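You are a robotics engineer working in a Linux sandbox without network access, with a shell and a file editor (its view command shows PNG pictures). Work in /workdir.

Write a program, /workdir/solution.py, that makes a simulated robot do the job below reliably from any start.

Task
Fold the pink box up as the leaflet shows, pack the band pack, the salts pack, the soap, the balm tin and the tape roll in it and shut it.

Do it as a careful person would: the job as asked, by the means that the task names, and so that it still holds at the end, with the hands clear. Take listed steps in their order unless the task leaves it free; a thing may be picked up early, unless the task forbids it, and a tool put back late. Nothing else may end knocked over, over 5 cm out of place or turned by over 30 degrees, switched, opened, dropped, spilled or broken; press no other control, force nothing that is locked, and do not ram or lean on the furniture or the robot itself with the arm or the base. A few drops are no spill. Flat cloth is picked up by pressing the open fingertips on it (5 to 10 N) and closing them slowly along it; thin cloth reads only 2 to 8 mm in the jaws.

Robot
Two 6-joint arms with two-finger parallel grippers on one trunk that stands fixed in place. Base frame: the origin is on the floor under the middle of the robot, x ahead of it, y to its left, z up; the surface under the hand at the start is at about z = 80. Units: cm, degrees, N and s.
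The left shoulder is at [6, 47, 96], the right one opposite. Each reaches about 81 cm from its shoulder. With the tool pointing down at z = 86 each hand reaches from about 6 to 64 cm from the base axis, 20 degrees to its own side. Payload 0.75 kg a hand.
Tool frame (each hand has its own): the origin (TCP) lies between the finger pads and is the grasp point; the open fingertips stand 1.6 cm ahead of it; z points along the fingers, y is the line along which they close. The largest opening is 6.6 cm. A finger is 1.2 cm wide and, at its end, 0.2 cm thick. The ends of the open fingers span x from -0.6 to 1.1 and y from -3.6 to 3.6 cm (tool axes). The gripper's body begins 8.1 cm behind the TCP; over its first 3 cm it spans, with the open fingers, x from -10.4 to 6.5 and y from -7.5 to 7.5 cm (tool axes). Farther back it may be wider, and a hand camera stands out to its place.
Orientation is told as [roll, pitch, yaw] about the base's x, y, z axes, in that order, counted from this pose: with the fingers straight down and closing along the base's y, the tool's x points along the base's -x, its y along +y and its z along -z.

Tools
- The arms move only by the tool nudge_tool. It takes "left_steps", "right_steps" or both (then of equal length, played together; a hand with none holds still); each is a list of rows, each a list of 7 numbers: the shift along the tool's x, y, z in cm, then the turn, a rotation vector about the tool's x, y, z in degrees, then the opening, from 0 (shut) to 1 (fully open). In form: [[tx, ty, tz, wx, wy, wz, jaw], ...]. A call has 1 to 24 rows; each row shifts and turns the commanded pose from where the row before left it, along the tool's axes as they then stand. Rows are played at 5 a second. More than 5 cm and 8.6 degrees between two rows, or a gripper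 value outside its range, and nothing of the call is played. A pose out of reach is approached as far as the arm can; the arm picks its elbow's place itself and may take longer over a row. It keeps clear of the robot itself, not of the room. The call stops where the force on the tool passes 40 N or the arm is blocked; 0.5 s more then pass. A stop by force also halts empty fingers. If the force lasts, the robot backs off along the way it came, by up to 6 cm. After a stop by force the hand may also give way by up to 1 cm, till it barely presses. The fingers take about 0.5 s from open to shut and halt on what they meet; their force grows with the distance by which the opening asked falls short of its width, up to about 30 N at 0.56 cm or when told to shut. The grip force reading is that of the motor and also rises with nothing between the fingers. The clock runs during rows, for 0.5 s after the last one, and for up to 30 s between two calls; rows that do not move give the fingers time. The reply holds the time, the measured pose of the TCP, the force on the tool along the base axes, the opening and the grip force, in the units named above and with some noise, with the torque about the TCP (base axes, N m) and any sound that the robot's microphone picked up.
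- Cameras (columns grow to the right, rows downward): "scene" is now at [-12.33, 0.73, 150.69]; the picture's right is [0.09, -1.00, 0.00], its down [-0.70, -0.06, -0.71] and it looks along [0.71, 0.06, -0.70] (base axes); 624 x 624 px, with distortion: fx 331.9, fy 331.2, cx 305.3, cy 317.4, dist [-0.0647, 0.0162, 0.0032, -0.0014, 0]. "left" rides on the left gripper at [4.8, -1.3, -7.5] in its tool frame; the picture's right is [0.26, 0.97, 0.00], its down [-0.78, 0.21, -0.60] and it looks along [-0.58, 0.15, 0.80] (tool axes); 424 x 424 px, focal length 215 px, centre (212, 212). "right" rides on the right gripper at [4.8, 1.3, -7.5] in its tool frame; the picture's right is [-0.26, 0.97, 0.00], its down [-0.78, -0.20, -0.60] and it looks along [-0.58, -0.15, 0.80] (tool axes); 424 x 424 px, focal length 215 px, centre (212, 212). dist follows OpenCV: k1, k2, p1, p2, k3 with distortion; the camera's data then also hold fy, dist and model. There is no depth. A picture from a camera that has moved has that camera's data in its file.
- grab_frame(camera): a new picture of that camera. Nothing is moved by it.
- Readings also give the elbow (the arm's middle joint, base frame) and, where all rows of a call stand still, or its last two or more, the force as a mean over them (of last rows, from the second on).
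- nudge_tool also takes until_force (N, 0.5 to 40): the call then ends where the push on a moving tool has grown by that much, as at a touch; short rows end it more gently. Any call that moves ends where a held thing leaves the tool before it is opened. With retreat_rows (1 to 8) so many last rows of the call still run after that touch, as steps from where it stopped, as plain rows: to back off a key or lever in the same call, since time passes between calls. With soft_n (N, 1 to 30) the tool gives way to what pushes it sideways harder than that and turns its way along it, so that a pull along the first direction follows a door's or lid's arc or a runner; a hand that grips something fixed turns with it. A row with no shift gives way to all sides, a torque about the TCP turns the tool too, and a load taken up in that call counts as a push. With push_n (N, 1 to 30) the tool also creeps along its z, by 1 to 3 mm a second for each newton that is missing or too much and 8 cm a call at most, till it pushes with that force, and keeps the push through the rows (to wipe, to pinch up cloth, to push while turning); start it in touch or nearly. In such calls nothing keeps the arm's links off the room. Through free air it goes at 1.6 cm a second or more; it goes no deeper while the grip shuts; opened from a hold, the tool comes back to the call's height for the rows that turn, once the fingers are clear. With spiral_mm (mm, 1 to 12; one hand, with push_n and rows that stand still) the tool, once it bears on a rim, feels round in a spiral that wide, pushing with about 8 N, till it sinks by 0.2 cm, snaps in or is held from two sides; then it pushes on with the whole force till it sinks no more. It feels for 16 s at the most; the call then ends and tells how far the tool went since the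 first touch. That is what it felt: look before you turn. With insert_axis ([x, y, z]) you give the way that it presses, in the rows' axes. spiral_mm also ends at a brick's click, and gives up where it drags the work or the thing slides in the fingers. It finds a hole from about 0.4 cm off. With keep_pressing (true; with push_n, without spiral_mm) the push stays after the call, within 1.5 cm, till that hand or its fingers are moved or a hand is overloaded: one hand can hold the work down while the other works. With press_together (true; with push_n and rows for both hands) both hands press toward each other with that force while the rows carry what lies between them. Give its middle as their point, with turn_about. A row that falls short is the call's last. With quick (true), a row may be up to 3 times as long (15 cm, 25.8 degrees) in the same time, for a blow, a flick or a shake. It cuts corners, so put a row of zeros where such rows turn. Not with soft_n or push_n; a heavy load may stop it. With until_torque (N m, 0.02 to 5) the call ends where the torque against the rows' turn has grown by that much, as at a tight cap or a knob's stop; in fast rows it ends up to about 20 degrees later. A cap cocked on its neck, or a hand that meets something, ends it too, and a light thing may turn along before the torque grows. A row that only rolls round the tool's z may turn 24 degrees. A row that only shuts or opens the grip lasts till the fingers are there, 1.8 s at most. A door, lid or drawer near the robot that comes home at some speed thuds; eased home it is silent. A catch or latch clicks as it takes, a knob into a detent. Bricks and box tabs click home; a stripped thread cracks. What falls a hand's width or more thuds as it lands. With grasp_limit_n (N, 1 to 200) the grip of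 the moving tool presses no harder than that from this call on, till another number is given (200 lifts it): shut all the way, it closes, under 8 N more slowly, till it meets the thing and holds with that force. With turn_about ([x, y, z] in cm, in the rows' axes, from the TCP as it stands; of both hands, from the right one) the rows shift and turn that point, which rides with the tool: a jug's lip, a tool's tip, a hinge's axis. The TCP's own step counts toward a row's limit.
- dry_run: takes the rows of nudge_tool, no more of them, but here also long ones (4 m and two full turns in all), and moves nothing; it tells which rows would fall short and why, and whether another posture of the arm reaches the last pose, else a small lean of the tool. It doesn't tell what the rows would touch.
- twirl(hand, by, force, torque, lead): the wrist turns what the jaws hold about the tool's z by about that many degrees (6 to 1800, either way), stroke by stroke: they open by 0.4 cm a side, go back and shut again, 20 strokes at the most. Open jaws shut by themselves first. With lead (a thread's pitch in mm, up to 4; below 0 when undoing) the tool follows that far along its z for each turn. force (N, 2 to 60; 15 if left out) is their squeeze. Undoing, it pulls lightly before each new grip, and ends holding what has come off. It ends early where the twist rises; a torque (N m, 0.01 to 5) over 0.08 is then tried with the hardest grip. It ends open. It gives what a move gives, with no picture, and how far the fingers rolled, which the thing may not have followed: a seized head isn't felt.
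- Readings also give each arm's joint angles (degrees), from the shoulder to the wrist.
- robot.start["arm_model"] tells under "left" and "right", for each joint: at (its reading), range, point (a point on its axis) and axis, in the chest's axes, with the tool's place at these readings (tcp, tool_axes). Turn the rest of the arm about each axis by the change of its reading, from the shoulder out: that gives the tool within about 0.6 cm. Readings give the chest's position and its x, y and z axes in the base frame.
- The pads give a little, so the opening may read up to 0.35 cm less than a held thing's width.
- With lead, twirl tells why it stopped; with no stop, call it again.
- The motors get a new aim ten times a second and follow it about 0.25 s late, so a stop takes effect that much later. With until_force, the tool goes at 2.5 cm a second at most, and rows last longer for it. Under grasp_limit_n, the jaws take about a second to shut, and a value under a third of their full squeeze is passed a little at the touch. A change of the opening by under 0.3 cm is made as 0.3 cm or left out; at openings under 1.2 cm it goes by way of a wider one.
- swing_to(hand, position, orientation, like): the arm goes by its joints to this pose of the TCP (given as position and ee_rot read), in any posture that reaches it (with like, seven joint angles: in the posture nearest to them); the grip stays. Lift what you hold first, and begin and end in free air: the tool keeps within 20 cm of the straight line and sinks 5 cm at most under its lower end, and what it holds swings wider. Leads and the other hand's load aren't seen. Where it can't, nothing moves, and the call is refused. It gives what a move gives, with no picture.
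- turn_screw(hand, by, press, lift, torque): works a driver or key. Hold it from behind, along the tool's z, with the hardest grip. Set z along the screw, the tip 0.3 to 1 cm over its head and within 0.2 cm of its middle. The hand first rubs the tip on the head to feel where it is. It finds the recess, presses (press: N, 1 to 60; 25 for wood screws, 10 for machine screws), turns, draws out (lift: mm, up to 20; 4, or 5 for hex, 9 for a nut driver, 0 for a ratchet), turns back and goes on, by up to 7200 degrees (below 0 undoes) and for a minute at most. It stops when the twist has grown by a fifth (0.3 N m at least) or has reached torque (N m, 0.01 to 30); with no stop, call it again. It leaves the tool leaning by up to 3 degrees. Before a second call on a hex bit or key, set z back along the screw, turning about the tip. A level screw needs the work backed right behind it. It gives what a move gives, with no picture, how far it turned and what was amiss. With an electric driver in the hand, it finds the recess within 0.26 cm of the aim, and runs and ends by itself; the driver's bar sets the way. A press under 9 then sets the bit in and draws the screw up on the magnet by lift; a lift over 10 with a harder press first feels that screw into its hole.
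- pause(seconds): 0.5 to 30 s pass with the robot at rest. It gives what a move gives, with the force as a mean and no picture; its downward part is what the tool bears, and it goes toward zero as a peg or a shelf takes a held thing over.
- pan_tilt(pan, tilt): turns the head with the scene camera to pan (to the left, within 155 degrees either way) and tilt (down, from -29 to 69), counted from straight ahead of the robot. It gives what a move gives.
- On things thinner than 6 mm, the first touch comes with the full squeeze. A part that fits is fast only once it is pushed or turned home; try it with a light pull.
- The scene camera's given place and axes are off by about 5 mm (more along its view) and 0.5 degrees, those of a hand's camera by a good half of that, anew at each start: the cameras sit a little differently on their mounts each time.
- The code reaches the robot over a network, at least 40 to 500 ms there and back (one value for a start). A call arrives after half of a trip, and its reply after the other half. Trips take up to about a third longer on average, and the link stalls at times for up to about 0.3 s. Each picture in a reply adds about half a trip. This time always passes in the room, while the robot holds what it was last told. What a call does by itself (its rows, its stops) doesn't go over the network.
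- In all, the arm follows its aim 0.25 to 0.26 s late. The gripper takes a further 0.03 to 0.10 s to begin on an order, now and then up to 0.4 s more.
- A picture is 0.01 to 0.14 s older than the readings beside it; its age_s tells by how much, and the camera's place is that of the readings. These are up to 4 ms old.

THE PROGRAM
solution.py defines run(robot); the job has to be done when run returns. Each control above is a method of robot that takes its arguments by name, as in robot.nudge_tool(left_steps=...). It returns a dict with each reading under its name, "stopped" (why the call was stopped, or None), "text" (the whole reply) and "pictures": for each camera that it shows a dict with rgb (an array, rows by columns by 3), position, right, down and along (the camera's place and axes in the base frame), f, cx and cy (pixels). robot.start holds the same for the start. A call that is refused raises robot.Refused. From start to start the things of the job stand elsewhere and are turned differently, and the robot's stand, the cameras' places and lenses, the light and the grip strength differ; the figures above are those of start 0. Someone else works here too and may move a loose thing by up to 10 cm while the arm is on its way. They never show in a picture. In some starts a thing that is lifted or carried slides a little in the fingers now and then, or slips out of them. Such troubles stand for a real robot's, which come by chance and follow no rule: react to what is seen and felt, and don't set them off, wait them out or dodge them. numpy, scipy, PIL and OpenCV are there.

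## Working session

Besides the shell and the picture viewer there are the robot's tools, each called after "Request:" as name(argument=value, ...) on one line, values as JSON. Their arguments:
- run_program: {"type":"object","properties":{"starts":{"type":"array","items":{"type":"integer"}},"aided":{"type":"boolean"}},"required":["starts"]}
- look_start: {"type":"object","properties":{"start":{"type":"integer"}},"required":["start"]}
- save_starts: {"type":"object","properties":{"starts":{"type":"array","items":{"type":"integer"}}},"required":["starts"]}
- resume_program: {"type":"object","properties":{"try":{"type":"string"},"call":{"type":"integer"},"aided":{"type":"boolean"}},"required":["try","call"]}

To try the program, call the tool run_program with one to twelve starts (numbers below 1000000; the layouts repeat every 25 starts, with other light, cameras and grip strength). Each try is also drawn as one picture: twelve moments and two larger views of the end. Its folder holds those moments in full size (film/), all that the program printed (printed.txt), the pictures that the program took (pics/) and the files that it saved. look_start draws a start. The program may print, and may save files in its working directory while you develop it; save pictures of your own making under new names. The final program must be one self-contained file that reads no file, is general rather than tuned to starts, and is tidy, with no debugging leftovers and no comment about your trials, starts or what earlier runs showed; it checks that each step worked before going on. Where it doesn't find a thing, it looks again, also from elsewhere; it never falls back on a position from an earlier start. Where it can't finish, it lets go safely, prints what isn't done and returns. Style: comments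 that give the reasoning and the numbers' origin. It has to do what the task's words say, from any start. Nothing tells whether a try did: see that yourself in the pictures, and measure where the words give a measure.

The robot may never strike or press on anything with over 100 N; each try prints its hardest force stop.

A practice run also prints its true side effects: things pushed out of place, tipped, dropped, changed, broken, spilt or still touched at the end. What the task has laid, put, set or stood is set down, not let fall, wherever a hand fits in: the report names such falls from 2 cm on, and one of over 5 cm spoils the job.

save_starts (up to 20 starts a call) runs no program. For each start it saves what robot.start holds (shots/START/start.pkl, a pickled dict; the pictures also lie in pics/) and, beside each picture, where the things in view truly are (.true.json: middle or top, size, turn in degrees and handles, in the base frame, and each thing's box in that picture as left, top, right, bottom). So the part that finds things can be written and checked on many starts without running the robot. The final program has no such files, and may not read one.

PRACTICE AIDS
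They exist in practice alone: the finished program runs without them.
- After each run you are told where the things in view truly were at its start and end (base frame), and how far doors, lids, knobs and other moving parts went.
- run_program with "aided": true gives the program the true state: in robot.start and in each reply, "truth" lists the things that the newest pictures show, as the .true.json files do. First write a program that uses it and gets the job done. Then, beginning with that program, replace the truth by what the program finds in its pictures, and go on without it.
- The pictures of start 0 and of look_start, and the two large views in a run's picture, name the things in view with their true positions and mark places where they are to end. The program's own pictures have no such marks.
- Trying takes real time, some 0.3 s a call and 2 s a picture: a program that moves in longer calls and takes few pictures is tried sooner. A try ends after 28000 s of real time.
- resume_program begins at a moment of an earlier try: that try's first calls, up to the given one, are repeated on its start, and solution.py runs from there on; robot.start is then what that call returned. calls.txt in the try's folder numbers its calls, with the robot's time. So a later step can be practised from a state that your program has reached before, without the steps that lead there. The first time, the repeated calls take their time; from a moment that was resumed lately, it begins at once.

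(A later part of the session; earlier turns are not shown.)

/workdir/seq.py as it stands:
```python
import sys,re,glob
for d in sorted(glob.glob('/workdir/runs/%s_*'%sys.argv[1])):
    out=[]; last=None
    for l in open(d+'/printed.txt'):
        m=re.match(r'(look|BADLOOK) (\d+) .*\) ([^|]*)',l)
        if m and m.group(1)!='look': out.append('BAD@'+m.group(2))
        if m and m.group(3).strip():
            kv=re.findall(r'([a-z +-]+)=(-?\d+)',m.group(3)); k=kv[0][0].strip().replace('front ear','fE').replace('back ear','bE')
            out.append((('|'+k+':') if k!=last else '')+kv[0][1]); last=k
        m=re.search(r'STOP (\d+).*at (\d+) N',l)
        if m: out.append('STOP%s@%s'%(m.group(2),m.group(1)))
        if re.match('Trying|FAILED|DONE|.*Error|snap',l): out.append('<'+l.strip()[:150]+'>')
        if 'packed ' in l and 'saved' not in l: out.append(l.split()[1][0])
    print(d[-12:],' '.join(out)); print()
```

```bash
cd /workdir && cat src/50_job.py
```

```text
# ---------------------------------------------------------------- the job

PRESS = 12.0        # N on the fingertip that holds the card down
CLEAR = TABLE + 9   # fingertips this high pass over every wall but the upright lid
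GENTLE = 8.0        # N on the goods: their cartons are light
CARRY = 6.5         # cm that a carried thing is lifted: the walls are 5 cm high
PARKED = Pose([30, -35, 105], DOWN, OPEN)
# The creases as the rolled front wall holds them.
LOCKED = {"side-": 90, "side+": 90, "front ear-": 90, "front ear+": 90, "front": 90, "top": 85, "inner": 95}


class Job:
    def __init__(self, robot):
        self.robot = robot
        self.left, self.right = Arm(robot, "left"), Arm(robot, "right")
        self.box, self.head, self.handover, self.locked = None, None, None, False

    # ------------------------------------------------------------ looking

    def view(self, arm=None):
        name = arm.name if arm else "scene"
        view = View(self.robot.grab_frame(camera=name)["pictures"][name], arm)
        # How far the camera may be off, in degrees and cm; a first sight of the box narrows it.
        off = (1.5 if arm.sighted else 4.0, 0.3) if arm else (0.05, 0.05) if self.head else (0.4, 0.5)
        view.spread = np.repeat([math.radians(off[0]), off[1]], 3)
        if self.head and not arm:
            view.given = view.p, view.R = self.head
            view.pivot = view.p
        return view

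    def look(self, arm, hinges=None):
        """Measure the box, and with it where the hand truly is. hinges is as for survey."""
        hinges = hinges or {}
        for attempt in range(4):
            # One picture hardly tells a shift of the hand from a turn, so the shift must not build up.
            arm.offset = 0.8 * arm.offset
            scene, close = self.view(), self.view(arm)
            box = survey(scene, close, self.box, hinges)
            lenient = 0.06 * attempt
            good = scene.found > (0.68 - lenient) * scene.shown and close.found > max(14, (0.52 - lenient) * close.shown)
            self.looked(arm, scene, close, box, hinges, good)
            if good:
                self.box, self.head, arm.sighted = box, (scene.p, scene.R), True
                arm.twist, arm.offset = rot(close.correction()[0]) @ arm.twist, close.pivot - arm.read_p
            arm.goal = arm.pose().but(gap=arm.goal.gap)
            if good:
                return
            # Look again from higher up, and doubt every crease that has been bent.
            arm.move(arm.goal.but(3 * Z), rest=3)
            hinges = {h: hinges.get(h, (-45, 112)) for h in HINGES if h in hinges or abs(self.box.angle[h]) > 5}
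        raise Trouble("the box does not look as it should")

    def find_box(self):
        for arm in (self.left, self.right):
            arm.mount = find_mount(View(self.robot.start["pictures"][arm.name], arm))
        self.right.travel(PARKED, 100)
        self.box = find_blank(self.view(), Box(45, 25, 0), range(-180, 180, 3))
        self.look(self.left)

    # ------------------------------------------------------------ folding

    def across(self, name, side=1, lean=0.0, beyond=0.0):
        """The section through the middle of a crease, or of a line so far beyond it."""
        panel = PANELS[name]
        R, t = self.box.frames()[panel.parent]
        middle = panel.pivot + beyond * panel.out
        if name.startswith("wing"):
            middle[1] = 22.2        # the wing's edge is straight only from 18.3 to 26.1
        return Section(R @ middle + t, R @ panel.out, side, lean)

    def grasp_for(self, name, tilts):
        """Side and lean with which the arm gets through the tilts at its ease."""
        def merit(grasp):
            section = self.across(name, *grasp)
            ease = self.left.ease([section.pinning(1.5, t, 6.0, 0) for t in tilts])
            return min(ease, 8) - abs(grasp[1]) / 5 + ease / 100
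        return max(((side, lean) for side in (1, -1) for lean in (0, 14, -14, 24, -24)), key=merit)

    def at_stake(self, name):
        """The creases that work on this one may bend, with the angles that they may be at."""
        angle, sides = self.box.angle, ("side-", "side+")
        hinges = {name: (-45, 112) if "ear" in name else (max(0.0, angle[name] - 35), 112)}
        if name in sides and angle[name] > 25 > angle["front ear" + name[-1]]:
            # A side that is bent right over presses its ears backward.
            hinges.update({ear + name[-1]: (-45, 0) for ear in ("front ear", "back ear")})
        elif "ear" in name and not self.locked:
            hinges = {"side" + name[-1]: (50, 100), **hinges}
        elif name == "front":
            # The wall pushes on the ears, and they on the sides.
            hinges = {**dict.fromkeys(sides, (55, 100)), **hinges}
        return hinges

    def stroke(self, section, length, start, end, inset, hold, knack):
        """One pinch of a panel between its edge and the card inside its crease.

        knack holds what the strokes before it have taught: the dip of the hand on a flat
        panel (degrees), and how much harder than usual to press (N).
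        """
        arm = self.left
        # Pictures don't tell a few degrees from none; taking the panel for flat does no harm.
        flat = start < 13
        start, tilt = (0.0, knack["dip"]) if flat else (start, 1.0)
        # Joint friction adds to the push as the arm stretches, and takes from it as it draws in.
        drawing = section.out @ unit((section.origin - arm.chain.shoulder) * vec(1, 1, 0))
        steady = 13 + 2 * drawing + min(0.0, knack["harder"]) / 2
        firm = 19.5 + 4 * drawing + knack["harder"] if flat else steady + 2
        inset = min(inset, OPEN - 0.55 - length * cos(start) - CARD / 2 * sin(start), 1.5 if flat else OPEN)
        steps = stroke_path(length, inset, start, end, tilt, 44 if flat else 53)
        # The outer finger comes down well outside the panel, and then moves in.
        wide = min(1.2, max(0.0, inset - 0.6)) if start > 35 else 2.0
        arm.move(section.pose(wide - inset, 6.5, tilt, OPEN), section.pose(wide - inset, 1.6, tilt, OPEN),
                 section.pose(-inset, 1.1, tilt, OPEN))
        if start < 20:
            arm.settle(0.12, 2)
        done = arm.move(*ramp(arm.goal, section.pinning(inset, tilt, OPEN, PRESS), 3))
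        # The touch tells the card's height better than the camera: 3 mm make some 15 N.
        higher = np.clip(arm.pose().tip[2] - arm.goal.tip[2], -0.4, 0.4) * Z
        section.origin += higher
        arm.goal = arm.goal.but(higher)
        spare = 0.0
        if done and not steps[0][3]:
            # The jaws close till the outer finger has the edge, and tell where it lies.
            before, pinned = arm.pose(), arm.goal.but(press=steady + 4)
            done = arm.move(pinned, pinned.but(squeeze=OPEN - steps[0][2] + 1.4), rest=4, grasp_limit_n=12)
            now = arm.pose()
            slid = (now.tip - before.tip) @ section.out + (before.gap - now.gap) / 2
            spare = now.gap - steps[0][2]
            self.trace("pinch tilt %.1f slid %.2f spare %.2f dz %.2f" % (tilt, slid, spare, section.origin[2] - TABLE))
            section.origin += section.out * ((now.tip - section.origin) @ section.out - now.gap / 2 + inset)
            if done:
                arm.goal = section.pinning(inset, tilt, now.gap, pinned.press, 1.0)
            if flat and (slid > 1.0 or spare < -1.25):
                # The outer fingertip stuck on the bench, or it went over the card.
                knack["dip"] += 0.4 if slid > 1.0 else -0.5
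                steps = []
            elif start > 20 and spare < -1.0:
                # The edge slides on the finger already, and the panel has risen.
                start = math.degrees(math.acos(cos(start) + (spare + 0.3) / length))
                steps, spare = stroke_path(length, inset, start, end, tilt, 53, True), 0.0
        if done and steps:
            # While the edge is locked on the finger the jaws keep their force; once it slides,
            # they have to close in step with the arm. A slight push inward keeps the outer
            # finger on a flat panel's edge, and eases the inner one.
            path = [section.pinning(inset + flat * np.interp(t - tilt, (0, 8), (0, 0.35 - 0.2 * drawing)), t,
                                    gap + (0 if sliding else spare), np.interp(t, (22, 40), (firm, steady)),
                                    0.1 if sliding else 0.7 if angle - t > 28 else 1.2)
                    for angle, t, gap, sliding in steps]
            # A fresh crease is at its stiffest just before it yields, at about 15 degrees.
            rows = [pose for a, b, step in zip(path, path[1:], steps) for pose in ramp(a, b, 1 + (step[0] < 25))]
            if flat and knack["pinch"] < 11:
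                done, rows = arm.move(*rows[:3], speed=6.5, grasp_limit_n=11), rows[3:]
            pinch = min(knack["pinch"], 11 if flat else 8) if start < 25 else 11
            done = done and arm.move(*rows, speed=6.5, grasp_limit_n=pinch)
            if done and hold:
                arm.wait(hold)
            self.trace("stroke %.0f>%.0f press %.0f/%.0f" % (start, steps[-1][0], firm, steady))
            # The panel is eased back to rest while the blank is still held, or it would jump.
            lost = done and arm.width < path[-1].gap - 1.0
            reached = np.argmin([np.linalg.norm(pose.tip - arm.goal.tip) for pose in path])
            back = [section.pinning(inset, t, min(OPEN, gap + 0.4), 4) for angle, t, gap, _ in steps[reached::-1]
                    if angle > spring_back(steps[reached][0]) - 7 and not lost]
            slack = arm.goal.but(press=4)
            arm.move(slack, *(ramp(slack, back[1], 3) + back[2:] if len(back) > 1 else []), speed=7)
            if lost and flat:
                knack.update(harder=min(3.0, knack["harder"] + 1.5), pinch=knack["pinch"] + 0.5)
        knack["harder"] -= 3 * (not done and knack["harder"] > -8)
        # Jaws that open while tilted would drive the lower finger into the bench: lift first.
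        lifted = arm.goal.but(0.8 * Z, gap=arm.width, press=0.0, squeeze=0.0)
        arm.move(*ramp(arm.goal.but(gap=arm.width, squeeze=0.0), lifted, 2),
                 lifted.but(1.5 * Z, gap=min(OPEN, arm.width + 1.5)), section.pose(-inset, 7.5, 0, OPEN))

    def fold(self, name, least, end, hold=3.0):
        """Fold a panel till it stays at least so far up, bending it to end for that.

        The card keeps about 0.55 of a fold, and 0.6 of one that is held for some seconds.
        """
        arm = self.left
        crease, hinges, beyond = name, [name], 0.0
        length = PANELS[name].length
        inset = length + 0.2
        if name == "inner":         # the two creases of the wall's top act as one between them
            crease, hinges, beyond, length, inset = "top", ["top", "inner"], 0.33, 5.1, 4.0
        elif name == "front":       # the bent top of the wall serves as its edge
            length, inset = 5.1, 2.0
        grasp, station = self.grasp_for(crease, range(-3, 58, 10)), self.box.p
        # Close to the flap, too few edges show to aim by.
        lookout = (-8, 15) if name == "flap" else (-2, 7.5)
        # On a flat panel the outer fingertip has to hover below the card's face: the
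        # card's thickness makes 2.6 degrees across the jaws.
        knack, near_misses = dict(dip=-2.3, harder=0.0, pinch=11.0), 0
        if name == "inner":
            # The crease that yields first takes the whole bend. It has to be the one next to
            # the front wall, and a hard pinch would buckle the other.
            knack["pinch"] = 6.5
        for attempt in range(16):
            if name == "flap" or attempt == 0:
                arm.travel(self.across(crease, *grasp, beyond).pose(*lookout, 0, OPEN), CLEAR)
            self.look(arm, self.at_stake(crease))
            if np.linalg.norm(self.box.p - station) > 3.5:
                raise Trouble("the box has crept away")
            angle = max(0.0, sum(self.box.angle[h] for h in hinges))
            # More strokes add next to nothing once two have gone the whole way.
            if angle >= least or angle >= least - 4 and near_misses >= 1:
                return
            near_misses += angle >= least - 6
            self.stroke(self.across(crease, *grasp, beyond), length, angle, end, inset,
                        hold if angle > 22 else 0, knack)
        raise Trouble("the %s panel would not fold" % name)

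    def fold_ear(self, name, least):
        """One fingertip pins the floor in the corner and the other swings the ear round it."""
        arm = self.left
        sx, sy = (1 if name[-1] == "+" else -1), (1 if name.startswith("back") else -1)

        def path():
            along, inward = self.box.R @ vec(0, -sy, 0), self.box.R @ vec(-sx, 0, 0)
            # The pinning finger also backs the side wall: were that to lean in, the ear
            # would dig into the floor. The finger widens by 2.3 cm toward the camera,
            # which faces the robot, so at the far wall it stands closer and leans.
            side = 1 if np.cross(-along, Z) @ (self.box.R @ X) < 0 else -1
            a, b, lean = (3.4, 1.2, 7.0 * sy) if sx > 0 else (3.4, 1.7, 0.0)
            swing = ((55, 6.5), (32, 6.5), (10, 6.5), (-10, 6.1), (-28, 5.3), (-44, 4.2),
                     (-56, 3.0), (-62, 1.7), (-64, 0.4))
            if self.box.angle[name] > 62:
                # To go farther, the ear has to pass the pin, and ends at the finger's back.
                a, b, lean = 3.6, 5.8, 0.0
                swing = ((16, 6.5), (24, 5.1), (38, 3.9), (56, 3.1), (74, 2.8), (84, 2.7))
            pin = self.box.at(sx * HALF_X, sy * EAR_Y) + a * along + b * inward
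            return [Section(pin, -cos(t) * along - sin(t) * inward, side, lean).pinning(0, 3, gap, 9)
                    for t, gap in swing]

        for attempt in range(5):
            arm.travel(path()[0].but(7 * Z, press=0), TABLE + 7)
            self.look(arm, self.at_stake(name))
            if self.box.angle[name] >= least:
                return
            poses = path()
            arm.move(poses[0].but(6 * Z, press=0), poses[0].but(0.8 * Z, press=0))
            done = arm.move(*ramp(arm.goal, poses[0], 2), *poses[1:], speed=6, rest=10, grasp_limit_n=9)
            self.trace("ear")
            if done:
                arm.move(*[p.but(press=4) for p in poses[-2:-5:-1]])
            arm.move(arm.goal.but(0.6 * Z, press=0), arm.goal.but(7 * Z, press=0))
            arm.grip(OPEN)
        raise Trouble("the %s would not fold" % name)

    def roll_front(self):
        """Raise the front wall and roll its inner wall over the ears.

        The wall springs back, so the right hand holds it up, with the inner wall half
        over, till the left hand has come from pinning the floor and squeezes it home.
        """
        left, right = self.left, self.right

        def vee(wall, gap, up, off, press=0.0):
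            """The lower fingertip is on the wall's outer face, so far up it."""
            lower = vec(0, CARD / 2) + up * heading(wall) + (CARD / 2 + off) * heading(wall - 90)
            return self.at_front(-8.5, side).pose(*(lower - gap * heading(tilt)), tilt, gap, press)

        side = -1
        for tilt in (-42, -46, -50, -54):       # a flatter hand reaches farther
            if right.ease([vee(45, OPEN, 3.8, 0), vee(90, 2, 3.8, 0)]) > 4:
                break
        pin = Pose(self.box.at(4, 4, CARD), self.box.R @ DOWN, 3.0, PRESS + 3)
        left.travel(pin.but(8 * Z, press=0), CLEAR)
        self.look(left, self.at_stake("front"))
        pin.tip = self.box.at(4, 4, CARD)
        left.move(pin.but(0.8 * Z, press=0))
        left.move(*ramp(left.goal, pin, 3))
        wall = self.box.angle["front"]
        right.travel(vee(wall, OPEN, 9.5, 2.6), TABLE + 8)
        self.look(right)
        gap = 2.8
        right.move(vee(wall, gap, 6.5, 0.7))
        right.settle(0.2, 3)
        right.move(vee(wall, gap, 3.7, 0.5), speed=4)
        self.trace("vee tilt %d" % tilt, right)
        right.move(*[vee(a, gap, 3.7, -0.3 * (a > 85)) for a in np.linspace(wall, 90, 6)], speed=4, rest=2)
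        self.trace("wall up", right)
        for up in (3.0, 2.3):
            right.move(vee(90, gap, up, -0.3, 3), speed=2, rest=2)
        self.trace("half over", right)
        self.roll_inner()

    def roll_inner(self):
        """Swing the inner wall down between the jaws, with the outer finger at the wall's top."""
        left, right = self.left, self.right

        def cage(touch, tilt, slack=0.0, press=0.0, squeeze=0.0):
            gap = (vec(CARD / 2, WALL + CARD / 2) - touch) @ heading(tilt) + slack
            return self.at_front(8.5).pose(*touch, tilt, gap, press, squeeze)

        def on_face(inner, reach):
            return front_profile(90, inner, reach)[2]

        pin = left.goal
        left.move(*ramp(pin, pin.but(0.8 * Z, press=0), 2), pin.but(8.5 * Z, press=0))
        wide = cage(on_face(200, 3.3), 4, 1.2)
        left.move(wide.but(3.5 * Z))
        left.settle(0.15)
        left.move(wide, speed=6, grasp_limit_n=200)
        self.trace("straddled")
        # From 247 degrees on the tabs scrape over the floor and have to lift the wall's top.
        # That takes a push at the very edge, slanting upward, and some seconds.
        left.move(cage(on_face(214, 3.4), 6, 0.5), cage(on_face(230, 3.5), 9), cage(on_face(243, 3.6), 12),
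                  cage(vec(-2.8, 0.4), 14, press=3), speed=2, rest=2)
        self.trace("240")
        right.move(right.goal.but(self.box.R @ -Y * 0.5, press=0, gap=4.0))
        right.move(right.goal.but(-8 * right.goal.R[:, 2]))
        for tilt in (14, 22, -10):
            pose = cage(vec(-0.8, 0.5), tilt, squeeze=0.7)
            left.move(pose.but(gap=max(pose.gap, 0.9)), rest=4)
            for _ in range(4):
                self.trace("squeezed %d" % tilt)
                if left.width > left.goal.gap + 0.1:
                    left.wait(2.5)
            if left.width < left.goal.gap + 0.1:
                break
        left.move(cage(vec(-0.8, 0.9), 0, squeeze=0.9), speed=3, rest=8)
        self.trace("upright")
        left.move(left.goal.but(gap=3.5, squeeze=0), rest=2)
        left.move(left.goal.but(7 * Z))
        left.grip(OPEN)
        right.travel(PARKED, 100)
        self.box.angle.update(LOCKED)
        self.look(left, {"front": (30, 95), "inner": (0, 100)})
        if self.box.angle["front"] < 80 or not self.click_tabs():
            raise Trouble("the front wall did not lock")
        self.box.angle.update(LOCKED)
        self.locked = True

    def at_front(self, x, side=1):
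        return Section(self.box.at(x, FRONT_Y), self.box.R @ -Y, side)

    def click_tabs(self):
        """Squeeze the foot of the double wall at each tab; home, it is 0.85 cm thick in the jaws."""
        arm, home = self.left, True
        for x in (6, -6):
            foot = self.at_front(x).pose(-0.8, 1.0, 0, 1.0)
            arm.travel(foot.but(7 * Z, gap=OPEN), TABLE + 7)
            self.look(arm)
            foot = self.at_front(x).pose(-0.8, 1.0, 0, 1.0)
            wide = foot.but(self.box.R @ Y * 0.6, gap=5.0)
            arm.move(wide.but(6 * Z), wide, speed=8)
            arm.move(foot.but(squeeze=1.0), speed=2, rest=5, grasp_limit_n=200)
            self.trace("tab")
            home &= 0.5 < arm.width < 1.05
            arm.move(foot.but(gap=4.0), rest=2)
            arm.move(arm.goal.but(7 * Z))
        arm.grip(OPEN)
        return home

    def drag(self, x, y, yaw):
        """Slide the blank, with both fingertips pressed on its floor."""
        arm = self.left
        arm.travel(Pose(self.box.at(0, 0, 7), self.box.R @ DOWN, OPEN), TABLE + 7)
        self.look(arm)
        start = Pose(self.box.at(0, 0, CARD), self.box.R @ DOWN, OPEN, 8)
        arm.move(start.but(0.8 * Z, press=0))
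        arm.move(*ramp(arm.goal, start, 2), start.but(tip=vec(x, y, TABLE + CARD), R=turn(Z, yaw) @ DOWN), speed=5)
        self.trace("dragged")
        arm.move(arm.goal.but(7 * Z, press=0))
        self.box = self.box.moved(x, y, yaw)
        self.look(arm)

    def place(self, x, y, yaw):
        """Move the box by its near side wall."""
        arm = self.left
        goal = Box(x, y, yaw)

        def holding(box, side):
            return Section(box.at(-HALF_X, 0), box.R @ -X, side).pose(0, 2.8, 0, 0)

        side = max((1, -1), key=lambda s: arm.ease([holding(b, s) for b in (self.box, goal)]))
        arm.travel(holding(self.box, side).but(5 * Z, gap=OPEN), CLEAR)
        self.look(arm, {} if self.locked else {"side-": (50, 105)})
        start, end = holding(self.box, side), holding(goal, side)
        lean = self.box.R @ -X * 3.8 * cos(self.box.angle["side-"])
        arm.move(start.but(lean + 3.5 * Z, gap=5), start.but(lean, gap=5))
        arm.move(start, speed=4, rest=4, grasp_limit_n=14)
        # Lifted a little, the box rubs on the bench with its own weight only.
        arm.move(start.but(0.6 * Z), end.but(0.6 * Z), end, speed=6)
        arm.settle(0.2, 2)
        lean = goal.R @ -X * 3.8 * cos(self.box.angle["side-"])
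        arm.move(end.but(lean, gap=5), speed=4)
        arm.move(end.but(lean + 5 * Z, gap=5), end.but(5 * Z, gap=OPEN))
        self.box.p, self.box.R = goal.p, goal.R
        self.look(arm, {} if self.locked else {"side-": (50, 105)})

    def straighten(self, name):
        """Push a side wall upright, with the floor pinned: its crease's friction keeps it there."""
        if self.box.angle[name] > 86:
            return
        arm = self.left
        side = self.grasp_for(name, [3])[0]
        arm.travel(self.across(name, side).pose(-2.8, 8, 0, OPEN), CLEAR)
        self.look(arm, self.at_stake(name))
        section = self.across(name, side)
        arm.move(section.pose(-2.8, 1.1, 4, OPEN))
        arm.move(*ramp(arm.goal, section.pinning(2.8, 4, OPEN, 9), 2), section.pinning(2.8, 4, 2.6, 9), speed=3,
                 rest=5, grasp_limit_n=6)
        self.trace("straight")
        arm.move(section.pinning(2.8, 4, 5.0, 4), section.pose(-2.8, 1.1, 4, OPEN), section.pose(-2.8, 8, 0, OPEN))
        self.look(arm, self.at_stake(name))
```

```bash
cd /workdir && python3 seq.py 075; grep saved runs/075_start0/printed.txt; grep saved runs/075_start10/printed.txt; ls runs/075_start0
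```

```text
s/075_start0 |side-:0 2 5 17 38 83 89 91 88 |side+:-0 -0 2 22 38 42 <Trying to fold up the far side: the box has crept away.> |side-:86 89 |side+:40 42 79 90 |side-:87 89 |fE+:-18 80 |bE+:-16 74 |side-:88 89 |fE-:-20 63 |bE-:-18 77 |side-:72 88 |top:2 1 1 12 20 31 78 |side-:89 90 |front:0 20 33 27 41 |side+:80 88 |side-:77 90 |front:42 |inner:90 |bE+:74 94 |wing+:-1 -1 16 35 94 |flap:-0 0 0 12 26 70 BAD@582 |bE-:75 |wing+:95 |bE-:93 |wing-:5 22 73 102 BAD@627 |wing+:107 T T BAD@684 94 T T T |flap:70 BAD@736 |wing+:94 |back:32 STOP45@765 STOP50@766 BAD@771 |lid:95 BAD@774 |wing+:-31 BAD@777 -26 BAD@780 -20 <Trying to shut the lid: a pose is out of the left arm's reach.> BAD@786 |flap:70 BAD@789 |wing+:-30 BAD@792 -28 BAD@795 -23 <Trying to shut the lid: the box does not look as it should.> BAD@802 |flap:70 BAD@805 |wing+:-30 BAD@808 90 BAD@811 87 <Trying to shut the lid: the box does not look as it should.> BAD@818 |flap:70 BAD@821 |wing+:-40 BAD@824 -28 BAD@827 103 <Trying to shut the lid: the box does not look as it should.> <FAILED shut> <snap ([41.6, 12.8, 80.1], 1.0, 0) flap=85 lid=24 wing-=103 wing+=94 back=44>

/075_start10 |side-:-1 0 4 20 41 82 87 89 91 87 |side+:0 -0 -1 19 41 87 <Trying to fold up the far side: the box has crept away.> |side-:89 90 |side+:84 90 |fE+:-26 74 |bE+:-17 72 |side-:90 91 91 90 |fE-:-26 56 75 |bE-:-29 BAD@250 77 BAD@253 |side-:67 69 BAD@260 62 BAD@263 56 BAD@266 76 69 85 |top:0 7 15 24 50 85 |side-:86 91 |front:-1 18 34 40 |side+:29 91 |side-:84 92 |front:45 |inner:90 |bE+:74 94 |wing+:-0 -0 21 81 65 102 |flap:1 21 61 |bE-:74 97 |wing-:5 STOP51@558 5 STOP40@566 20 81 102 T T T T T |flap:58 |back:28 |lid:90 <snap ([39.6, 22.4, 80.1], 0.0, 0) flap=24 top=89 wing-=103 lid=53 inner=90 front=89 wing+=103 side-=91 side+=89> <DONE>

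== saved side- call 63 t 161.4
== saved side+ call 172 t 445.3
== saved ears+ call 207 t 524.4
== saved ears- call 242 t 600.2
== saved inner call 320 t 777.6
== saved front call 377 t 908.1
== saved roll call 441 t 1036.3
== saved be+ call 453 t 1057.3
== saved wing+ call 504 t 1178.0
== saved flap call 567 t 1321.9
== saved be- call 594 t 1373.4
== saved wing- call 624 t 1454.9
== saved packed call 730 t 1650.9
== saved side- call 76 t 161.3
== saved side+ call 170 t 337.6
== saved ears+ call 194 t 387.3
== saved ears- call 256 t 485.1
== saved inner call 330 t 619.9
== saved front call 379 t 706.1
== saved roll call 443 t 799.6
== saved be+ call 455 t 818.1
== saved wing+ call 503 t 927.2
== saved flap call 526 t 973.8
== saved be- call 550 t 1007.6
== saved wing- call 588 t 1081.2
== saved packed call 782 t 1373.2
== saved shut call 820 t 1457.5
calls.txt
film
film.png
log.pkl
pics
printed.txt
sheet.png
solution.py
state_be+.pkl
state_be-.pkl
state_ears+.pkl
state_ears-.pkl
state_flap.pkl
state_front.pkl
state_inner.pkl
state_packed.pkl
state_roll.pkl
state_side+.pkl
state_side-.pkl
state_wing+.pkl
state_wing-.pkl
```

```bash
cd /workdir && awk '/saved front/,0' runs/075_start0/printed.txt | cut -c1-210 | grep -v "pinch tilt" | head -120
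```

```text
== saved front call 377 t 908.1
look 381 l s154/184 h54/79 box [38.9 28.1] -2.3 ([-0.1  0.1]) side-=77 | ERR frontE-=-12 front=-8 top=7 frontE+=-7
look 389 l s169/199 h67/80 box [39.4 21.9] -0.1 ([-0.1  0.2]) side-=90 | ERR frontE-=-22 front=-7 top=7
look 392 l s276/289 h52/64 box [39.6 21.8] 0.4 ([0.1 0.1]) front=42 side+=89 side-=85 | ERR top=7 frontE-=-22 frontE+=-7
look 398 r s240/249 h39/59 box [39.6 21.9] 0.3 ([0.1 0.2])  | ERR frontE-=-21 top=7 frontE+=-7
   vee tilt -42 err [0.1 0.  0.5] w2.8/2.8 gf 0.9 F [ -6 -13   7] [39.5, 21.7] frontE-=90 top=104 front=57 side-=88 frontE+=90
   wall up err [ 0.2 -0.3 -0.2] w2.8/2.8 gf 1.4 F [ -9 -21   4] [39.5, 21.7] frontE-=93 front=91 side-=88 frontE+=94
   half over err [ 0.2 -0.1  0.4] w2.9/2.8 gf 2.2 F [ 1 -6 12] [39.5, 21.8] frontE-=93 top=89 front=91 inner=2 side-=89 frontE+=94
   straddled err [ 0.1 -0.1  0. ] w5.0/5.1 gf 0.1 F [ 2 -2  6] [39.6, 21.9] frontE-=90 frontE+=90 top=98 front=90 inner=7 side-=90
   STOP 412 stopped in row 3 (right hand): the held thing left the tool; the commanded pose is now the measured one
   240 err [ 0.4 -0.3  0.7] w3.9/4.0 gf 2.6 F [ 5 -3  9] [40.3, 21.5] frontE+=90 frontE-=90 top=99 front=90 inner=53 side-=90
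   squeezed 14 err [0.4 0.  0.9] w3.1/2.0 gf 26.5 F [-7  7  7] [40.0, 20.7] frontE+=90 inner=61 front=90 top=96 frontE-=90 side-=90
   squeezed 14 err [ 0.4 -0.   0.9] w3.1/2.0 gf 24.9 F [-6  6  7] [40.0, 20.7] frontE+=90 inner=64 front=90 top=94 frontE-=90 side-=90
   squeezed 14 err [ 0.2 -0.4  1. ] w2.1/2.0 gf 19.7 F [-2  1  7] [39.8, 20.9] frontE+=92 inner=99 front=90 top=72 frontE-=91 side-=90
   squeezed 14 err [ 0.2 -0.4  1. ] w2.1/2.0 gf 19.7 F [-2  1  7] [39.8, 20.9] frontE+=92 inner=99 front=90 top=72 frontE-=91 side-=90
   upright err [-0.1 -0.6  0.5] w0.8/1.0 gf 27.8 F [-12   9   2] [39.5, 21.1] frontE+=90 inner=109 front=90 top=72 frontE-=90 side-=90
look 426 l s286/307 h41/44 box [39.5 21.2] 0.4 ([0.  0.1]) inner=90 front=89 | ERR top=15 inner=-18
look 429 l s285/306 h52/62 box [39.5 21.2] 0.3 ([-0.   0.1])  | ERR top=15 inner=-18
   tab err [-0.1 -0.4  0.1] w0.8/1.0 gf 30.2 F [-11  10   1] [39.3, 20.8] inner=109 top=71
look 436 l s242/258 h82/85 box [39.3 20.9] 0.1 ([0.  0.2])  | ERR top=15 inner=-18
   tab err [-0.1 -0.2  0.3] w0.8/1.0 gf 30.7 F [-6  9  2] [39.2, 20.5] inner=109 top=71
== saved roll call 441 t 1036.3
look 444 l s290/307 h62/68 box [39.1 20.6] -0.3 ([-0.1  0.1]) back ear+=74 | ERR top=15 inner=-13
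   ear err [-0.1 -0.2 -0.2] w2.7/2.7 gf 0.0 F [ 4 -1 12] [39.0, 20.1] backE+=163 inner=108 top=70
look 453 l s284/302 h56/70 box [39.8 20.2] -2.7 ([-0.   0.1]) back ear+=94 | ERR top=15 inner=-13
== saved be+ call 453 t 1057.3
look 456 l s174/190 h45/71 box [39.7 20.2] -3.3 ([-0.1  0.1])  | ERR top=15 inner=-13
look 465 l s180/200 h45/65 box [39.6 21.9] -1.2 ([-0.   0.1])  | ERR top=15 inner=-12
look 468 l s294/310 h97/114 box [39.5 21.8] -1.0 ([-0.1  0. ]) wing+=-1 | ERR 
look 476 l s293/311 h84/106 box [39.5 21.8] -0.9 ([-0.1  0. ]) wing+=-1 | ERR 
   stroke 0>56 press 23/15 err [-0.5 -0.5 -0.6] w3.2/4.4 gf 0.2 F [3 0 4] [39.7, 21.4] wing+=16
look 485 l s298/311 h89/107 box [39.5 21.3] -2.1 ([-0.2  0. ]) wing+=16 | ERR 
   STOP 490 stopped in row 12 (left hand): the held thing left the tool; the commanded pose is now the measured one
   stroke 16>86 press 17/15 err [-0.2 -0.3 -0.5] w3.7/4.3 gf 4.7 F [ 5 -1 14] [38.5, 20.2] wing+=61
look 495 l s297/311 h85/97 box [38.1 21. ] -0.3 ([-0.2  0. ]) wing+=35 | ERR 
   stroke 35>154 press 17/15 err [-0.4  0.  -0.4] w0.8/1.0 gf 29.4 F [ 1  4 15] [38.4, 20.4] wing+=158
look 504 l s287/300 h70/90 box [38.1 20.9] 0.2 ([-0.1 -0. ]) wing+=94 | ERR 
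== saved wing+ call 504 t 1178.0
look 507 l s179/191 h41/60 box [38.1 20.9] 0.1 ([-0.1  0. ])  | ERR top=10
look 515 l s179/196 h48/66 box [39.2 22.2] -0.1 ([-0.1  0.1])  | ERR top=9
look 518 l s287/301 h76/82 box [39.2 22.1] -0.1 ([-0.1  0. ]) flap=-0 | ERR 
look 527 l s286/301 h76/79 box [39.2 22.1] 0.0 ([-0.1 -0. ]) flap=0 | ERR 
look 535 l s285/301 h76/79 box [39.2 22. ] -0.0 ([-0.1 -0. ]) flap=0 | ERR 
   stroke 0>56 press 20/13 err [-0.5 -0.3 -0.9] w3.9/5.0 gf 0.0 F [-9  2  8] [39.9, 22.0] flap=17 backE+=93
look 546 l s274/304 h81/84 box [39.8 22. ] -0.4 ([-0.1  0. ]) flap=12 | ERR 
   stroke 0>56 press 21/13 err [-0.4 -0.2 -0.7] w3.6/4.3 gf 2.1 F [-7  4  7] [40.4, 21.0] flap=58 backE+=93
look 556 l s250/292 h74/84 box [40.2 21.1] -0.2 ([-0.2  0. ]) flap=26 | ERR 
   stroke 26>125 press 15/13 err [-0.2 -0.1 -0.6] w2.0/2.2 gf 0.1 F [-9  6 14] [40.9, 20.3] flap=119 backE+=93
   STOP 562 stopped in row 1 (left hand): the held thing left the tool; the commanded pose is now the measured one
look 567 l s203/258 h61/71 box [40.8 19.3] -0.1 ([-0.1  0. ]) flap=70 | ERR 
== saved flap call 567 t 1321.9
look 570 l s136/175 h36/61 box [40.8 19.4] -0.5 ([-0.1  0.1])  | ERR inner=41 front=37 top=20
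look 579 l s127/185 h48/63 box [43.9 21.7] -0.3 ([-0.1  0.1])  | ERR inner=42 front=37 top=20
BADLOOK 582 l s150/237 h133/145 box [43.9 21.6] -0.3 ([-0.1 -0. ]) back ear-=75 | ERR inner=42 front=37
look 585 l s189/267 h141/152 box [43.9 21.4] -0.6 ([-0.1 -0.2]) wing+=95 back ear+=-45 front ear+=55 side+=-2 back ear-=75 front ear-=57 side-=87 flap=58 inner=20 top=-32 front=75 | ERR backE+=-138 frontE-=-28 
   ear err [ 0.4 -0.2  0.2] w2.6/2.7 gf 0.1 F [-4  5 15] [44.0, 21.6] backE-=160 frontE-=86 inner=53 backE+=93 front=51 top=64
look 594 l s185/271 h111/122 box [43.6 21.6] 0.4 ([-0.1 -0. ]) back ear-=93 | ERR backE+=-138 frontE-=-28 inner=-33 side+=-91
== saved be- call 594 t 1373.4
look 597 l s202/284 h108/175 box [43.5 21.5] 0.7 ([-0.2 -0.1]) wing-=5 | ERR flap=-11 backE+=-138 frontE-=-28
   stroke 0>56 press 16/11 err [ 0.2 -0.2 -0.1] w4.6/4.6 gf 5.9 F [-13  -2  16] [44.1, 21.7] wing-=53 flap=68 backE+=93
   STOP 604 stopped in row 2 (left hand): the held thing left the tool; the commanded pose is now the measured one
look 608 l s212/287 h113/190 box [44.1 21.8] -0.0 ([-0.2 -0.1]) wing-=22 | ERR flap=-10 backE+=-138 frontE-=-28
   stroke 22>148 press 13/11 err [ 0.3 -0.1  0. ] w1.6/1.0 gf 0.6 F [-8 -1 16] [44.3, 22.0] wing-=131 flap=68 backE+=93
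look 616 l s196/276 h114/170 box [43.7 21.9] -0.8 ([-0.2 -0.2]) wing-=73 | ERR flap=-10 backE+=-138 frontE-=-28
   stroke 73>172 press 13/11 err [ 0.1 -0.  -0.2] w0.5/0.5 gf 9.5 F [-15   0  16] [44.2, 22.2] wing-=172 flap=68 backE-=92 backE+=93
look 624 l s193/279 h133/193 box [44.4 22.2] -0.8 ([-0.2 -0.1]) wing-=102 | ERR flap=-10 backE+=-138 frontE-=-28
== saved wing- call 624 t 1454.9
BADLOOK 627 l s145/221 h48/85 box [44.4 22.2] -0.7 ([-0.2 -0.1])  | ERR frontE-=-27 inner=-33 front=24 top=-96 frontE+=-31 backE+=-138 side+=-91
look 630 l s155/213 h75/115 box [44.3 22. ] -1.3 ([-0.3 -0.3]) wing+=107 back ear+=-45 front ear+=-45 wing-=51 back ear-=92 front ear-=99 side-=88 flap=63 inner=46 top=96 front=55 | ERR frontE-=14 inner=-7 top=
look 637 l s146/208 h73/103 box [39.9 21.8] -1.5 ([-0.3 -0.3])  | ERR frontE-=14 inner=-6 top=32 wing-=-51 side+=-91
   seen band pack [42.61 -4.03 80.16] -83 err [-0.   0.1  0.1] w6.6/6.6 gf 0.1 F [-9  4 -4] [40.2, 22.1] wing-=103 side+=89 inner=53 frontE-=86 flap=68
   seen salts pack [35.25 -4.21 80.19] -90 err [-0.   0.1  0.1] w6.6/6.6 gf 0.1 F [-9  4 -4] [40.2, 22.1] wing-=103 side+=89 inner=53 frontE-=86 flap=68
   seen soap [27.8  -4.64 80.36] -83 err [-0.   0.1  0.1] w6.6/6.6 gf 0.1 F [-9  4 -4] [40.2, 22.1] wing-=103 side+=89 inner=53 frontE-=86 flap=68
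   seen balm tin [ 39.55 -14.01  80.22] 18 err [-0.   0.1  0.1] w6.6/6.6 gf 0.1 F [-9  4 -4] [40.2, 22.1] wing-=103 side+=89 inner=53 frontE-=86 flap=68
   seen tape roll [ 31.05 -14.44  80.29] -3 err [-0.   0.1  0.1] w6.6/6.6 gf 0.1 F [-9  4 -4] [40.2, 22.1] wing-=103 side+=89 inner=53 frontE-=86 flap=68
   found band pack [42.78 -4.07 80.24] -86 m0.04 side 97 lean 15 err [-0.2  0.1 -0.5] w6.6/6.6 gf 0.1 F [ 4 -3  4] [40.2, 22.1] top=64 front=51 inner=53 frontE-=86
   around err [-0.2 -0.1 -0.2] w5.8/5.8 gf 0.0 F [-12  15   0] [40.2, 22.1] top=64 front=51 inner=53 frontE-=86
   gripped err [0.3 0.3 1. ] w3.9/0.0 gf 5.3 F [ 5 -6 -1] [40.2, 22.1] top=64 front=51 inner=53 frontE-=86
look 649 l s173/236 h48/67 box [39.9 21.9] -1.5 ([-0.3 -0.2])  | ERR inner=-7 frontE-=14 top=32 side+=-91 wing-=-51 backE+=-138
   down err [ 0.4 -0.   0.6] w3.9/0.0 gf 6.1 F [ 1 -2 11] [40.2, 22.1] frontE-=86 inner=53 front=51 backE+=93 top=64 side+=89
   packed True [-3.76  2.53 -0.24] err [0.2 0.1 0.2] w6.6/6.6 gf 0.1 F [-5  5 -1] [40.2, 22.1] frontE-=86 inner=53 front=51 top=64 backE+=93 side+=89
   found salts pack [35.23 -3.89 80.27] 88 m0.04 side 270 lean 0 err [-0.1 -0.4  1.1] w6.6/6.6 gf 0.1 F [ 10 -17   3] [40.2, 22.1] top=64 inner=53 front=51 frontE-=86
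   around err [-0.1  0.1 -0.3] w5.8/5.8 gf 0.1 F [-11  18   0] [40.2, 22.1] top=64 front=51 inner=53 frontE-=86
   gripped err [ 0.6 -0.3  0.8] w3.9/0.0 gf 6.6 F [ 12 -20   0] [40.2, 22.1] top=64 front=51 inner=53 frontE-=86
look 667 l s171/244 h85/133 box [39.9 21.9] -0.9 ([-0.3 -0.2])  | ERR inner=-7 frontE-=14 top=32 backE+=-138 wing-=-51 side+=-91
   down err [ 0.2 -0.1  0.5] w3.9/0.0 gf 7.3 F [ 1  0 11] [40.0, 21.5] frontE-=86 inner=54 front=50 top=65 side+=89 backE+=93
   packed True [-6.01 -3.06  0.07] err [-0.1 -0.1  0.1] w6.6/6.6 gf 0.0 F [ 1 -2  4] [39.9, 21.3] inner=54 frontE-=86 top=65 front=46 side+=89 backE+=93 wing-=103
   found soap [27.56 -4.52 80.23] -87 m0.04 side 97 lean 0 err [ 0.1  0.1 -0.4] w6.6/6.6 gf 0.0 F [0 2 3] [39.9, 21.3] frontE-=86 top=65 inner=54 front=46
   around err [ 0.   0.1 -0. ] w5.4/5.4 gf 0.1 F [ 1 -4  4] [39.9, 21.3] frontE-=86 top=65 front=46 inner=54
   gripped err [0.  0.2 0.3] w3.6/0.0 gf 6.4 F [ 2 -3 -1] [39.9, 21.3] frontE-=86 top=65 front=46 inner=54
BADLOOK 684 l s195/294 h35/86 box [39.8 21.1] -0.2 ([-0.1 -0.2])  | ERR backE+=-138 side+=-91 inner=-8 front=7 top=30 frontE-=15 frontE+=-131
look 687 l s213/269 h73/112 box [39.5 21.3] -0.0 ([-0.4 -0. ]) wing+=94 back ear+=-45 front ear+=-46 wing-=56 back ear-=92 front ear-=56 side-=96 flap=68 inner=111 top=-9 front=64 | ERR backE+=-138 side+=-91 in
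   down err [ 0.2 -0.   0.4] w3.6/0.0 gf 6.0 F [ 1 -2  8] [39.9, 21.3] backE+=93 side+=89 frontE+=86 inner=54 front=46 top=65 side-=89
   packed True [4.35 2.71 0.11] err [-0.  -0.1  0.2] w6.6/6.6 gf 0.0 F [-9  5 -1] [39.9, 21.3] backE+=93 side+=89 inner=54 frontE+=86 front=46 top=65 side-=89
   found balm tin [ 39.83 -13.64  80.25] -3 m0.05 side 119 lean 30 err [ 0.   0.2 -0.4] w6.6/6.6 gf 0.0 F [ 2 -4  4] [39.9, 21.3] top=65 front=46 inner=54
   around err [ 0.1  0.2 -0.1] w6.3/6.2 gf 0.1 F [-11  18   1] [39.9, 21.3] top=65 front=46
   gripped err [0.1 0.  0. ] w4.3/0.0 gf 7.8 F [-10  18   2] [39.9, 21.3] top=65 front=46
look 704 l s145/186 h44/77 box [39.5 21.3] 0.1 ([-0.4 -0. ])  | ERR inner=57 top=-75 front=17 frontE-=-30 side-=8 side+=-91 backE+=-138
   down err [0.1 0.  0.6] w4.3/0.0 gf 8.2 F [ 0  1 14] [40.0, 20.8] inner=56 front=38 top=66 frontE-=85 side-=89 side+=89 backE+=93
   packed True [ 0.76 -3.05  0.27] err [ 0.  -0.1  0.2] w6.6/6.6 gf 0.0 F [ 0  1 -6] [39.9, 20.5] inner=57 frontE-=85 side-=89 front=36 top=66 side+=89 backE+=93
   found tape roll [ 31.35 -14.37  80.68] -4 m0.09 side 112 lean 20 err [-0.4  0.2 -0.9] w6.6/6.6 gf 0.0 F [ 2 -4  3] [39.9, 20.5] top=66 frontE-=85 inner=57
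   around err [ 0.  -0.  -0.1] w6.6/6.4 gf 0.1 F [-1  0 -5] [39.9, 20.5] top=66 front=36 frontE-=85
   gripped err [0.1 0.  0.2] w4.7/0.0 gf 7.7 F [  8 -23   0] [39.9, 20.5] top=66 front=36 frontE-=85
look 723 l s204/261 h47/83 box [39.4 20.4] 0.4 ([-0.5 -0.1])  | ERR side+=-92 inner=54 backE+=-138 front=27 top=-76 frontE-=-29 side-=7 frontE+=-131
   down err [-0.   0.   0.3] w4.7/0.0 gf 8.2 F [ 2 -1  5] [39.9, 20.5] frontE+=84 side+=89 inner=57 front=32 top=67 backE+=93 frontE-=84 side-=89
   packed True [ 6.64 -3.12  0.27] err [0.  0.  0.1] w6.6/6.6 gf 0.1 F [ 2 -2  5] [39.9, 20.3] inner=55 frontE+=83 front=34 side+=88 top=67 backE+=93 frontE-=83 side-=88
== saved packed call 730 t 1650.9
look 733 l s205/263 h57/78 box [39.6 20.2] 0.4 ([-0.3 -0.1]) flap=70 | ERR wing-=-47 backE+=-138 side-=8 side+=-91
BADLOOK 736 r s201/253 h91/201 box [39.5 20.1] 0.2 ([-0.4 -0.2])  | ERR inner=56 top=-76 front=29 frontE-=-27 wing-=-47 side-=8
look 739 r s201/277 h104/169 box [39.7 20.2] 0.4 ([-0.2 -0.1]) wing+=94 back ear+=-45 front ear+=-5 wing-=54 back ear-=91 front ear-=39 side-=94 flap=55 inner=13 top=1 front=56 | ERR inner=-42 top=-66 front=22 
look 746 l s190/248 h56/93 box [40.2 21.4] 0.3 ([-0.2 -0.1])  | ERR inner=-42 top=-70 front=20 frontE-=-48 wing-=-49 flap=-13 side+=-93
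   flap held err [ 0.3 -0.1  0. ] w1.4/0.0 gf 0.0 F [2 1 2] [40.4, 21.5] flap=68 inner=55 top=70 front=36 frontE-=87 wing-=103 side-=91
   back up err [-0.3 -0.1 -0. ] w0.2/0.0 gf 12.2 F [-9  8 -4] [40.6, 21.6] flap=51 inner=54 top=71 front=36 frontE-=87 lid=10 wing-=103 side-=91
look 758 l s196/253 h72/83 box [40.3 21.6] -0.5 ([-0.2 -0.2]) back=32 | ERR inner=-42 top=-72 front=25 frontE-=-48 side+=-93 wing-=-48
   over err [0.2 0.6 2. ] w6.6/6.6 gf 1.1 F [-18  19  23] [40.7, 16.2] inner=42 flap=50 top=72 front=69 lid=6 frontE-=89 wing-=103 side-=91 back=91
   tucked err [-0.1 -0.2  0.7] w3.9/3.8 gf 3.9 F [-7  8  6] [41.2, 15.0] lid=56 flap=156 wing-=103 inner=49 side-=91 back=91 backE-=94 frontE-=88 top=71
   STOP 765 stopped in row 18 (left hand): the force on the tool passed its limit at 45 N (the readings are from after the
   down err [0. 0. 0.] w6.2/6.0 gf 2.3 F [-7  8  0] [41.6, 14.5] lid=43 flap=138 wing-=103 inner=49 side-=91 back=90 backE-=95 frontE-=88
   STOP 766 stopped in row 3 (left hand): the force on the tool passed its limit at 50 N (the readings are from after the 
   pressed err [0. 0. 0.] w6.6/6.0 gf 11.5 F [-3  2  5] [41.6, 14.4] lid=43 flap=134 wing-=103 inner=49 side-=90 back=91 frontE-=88
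```

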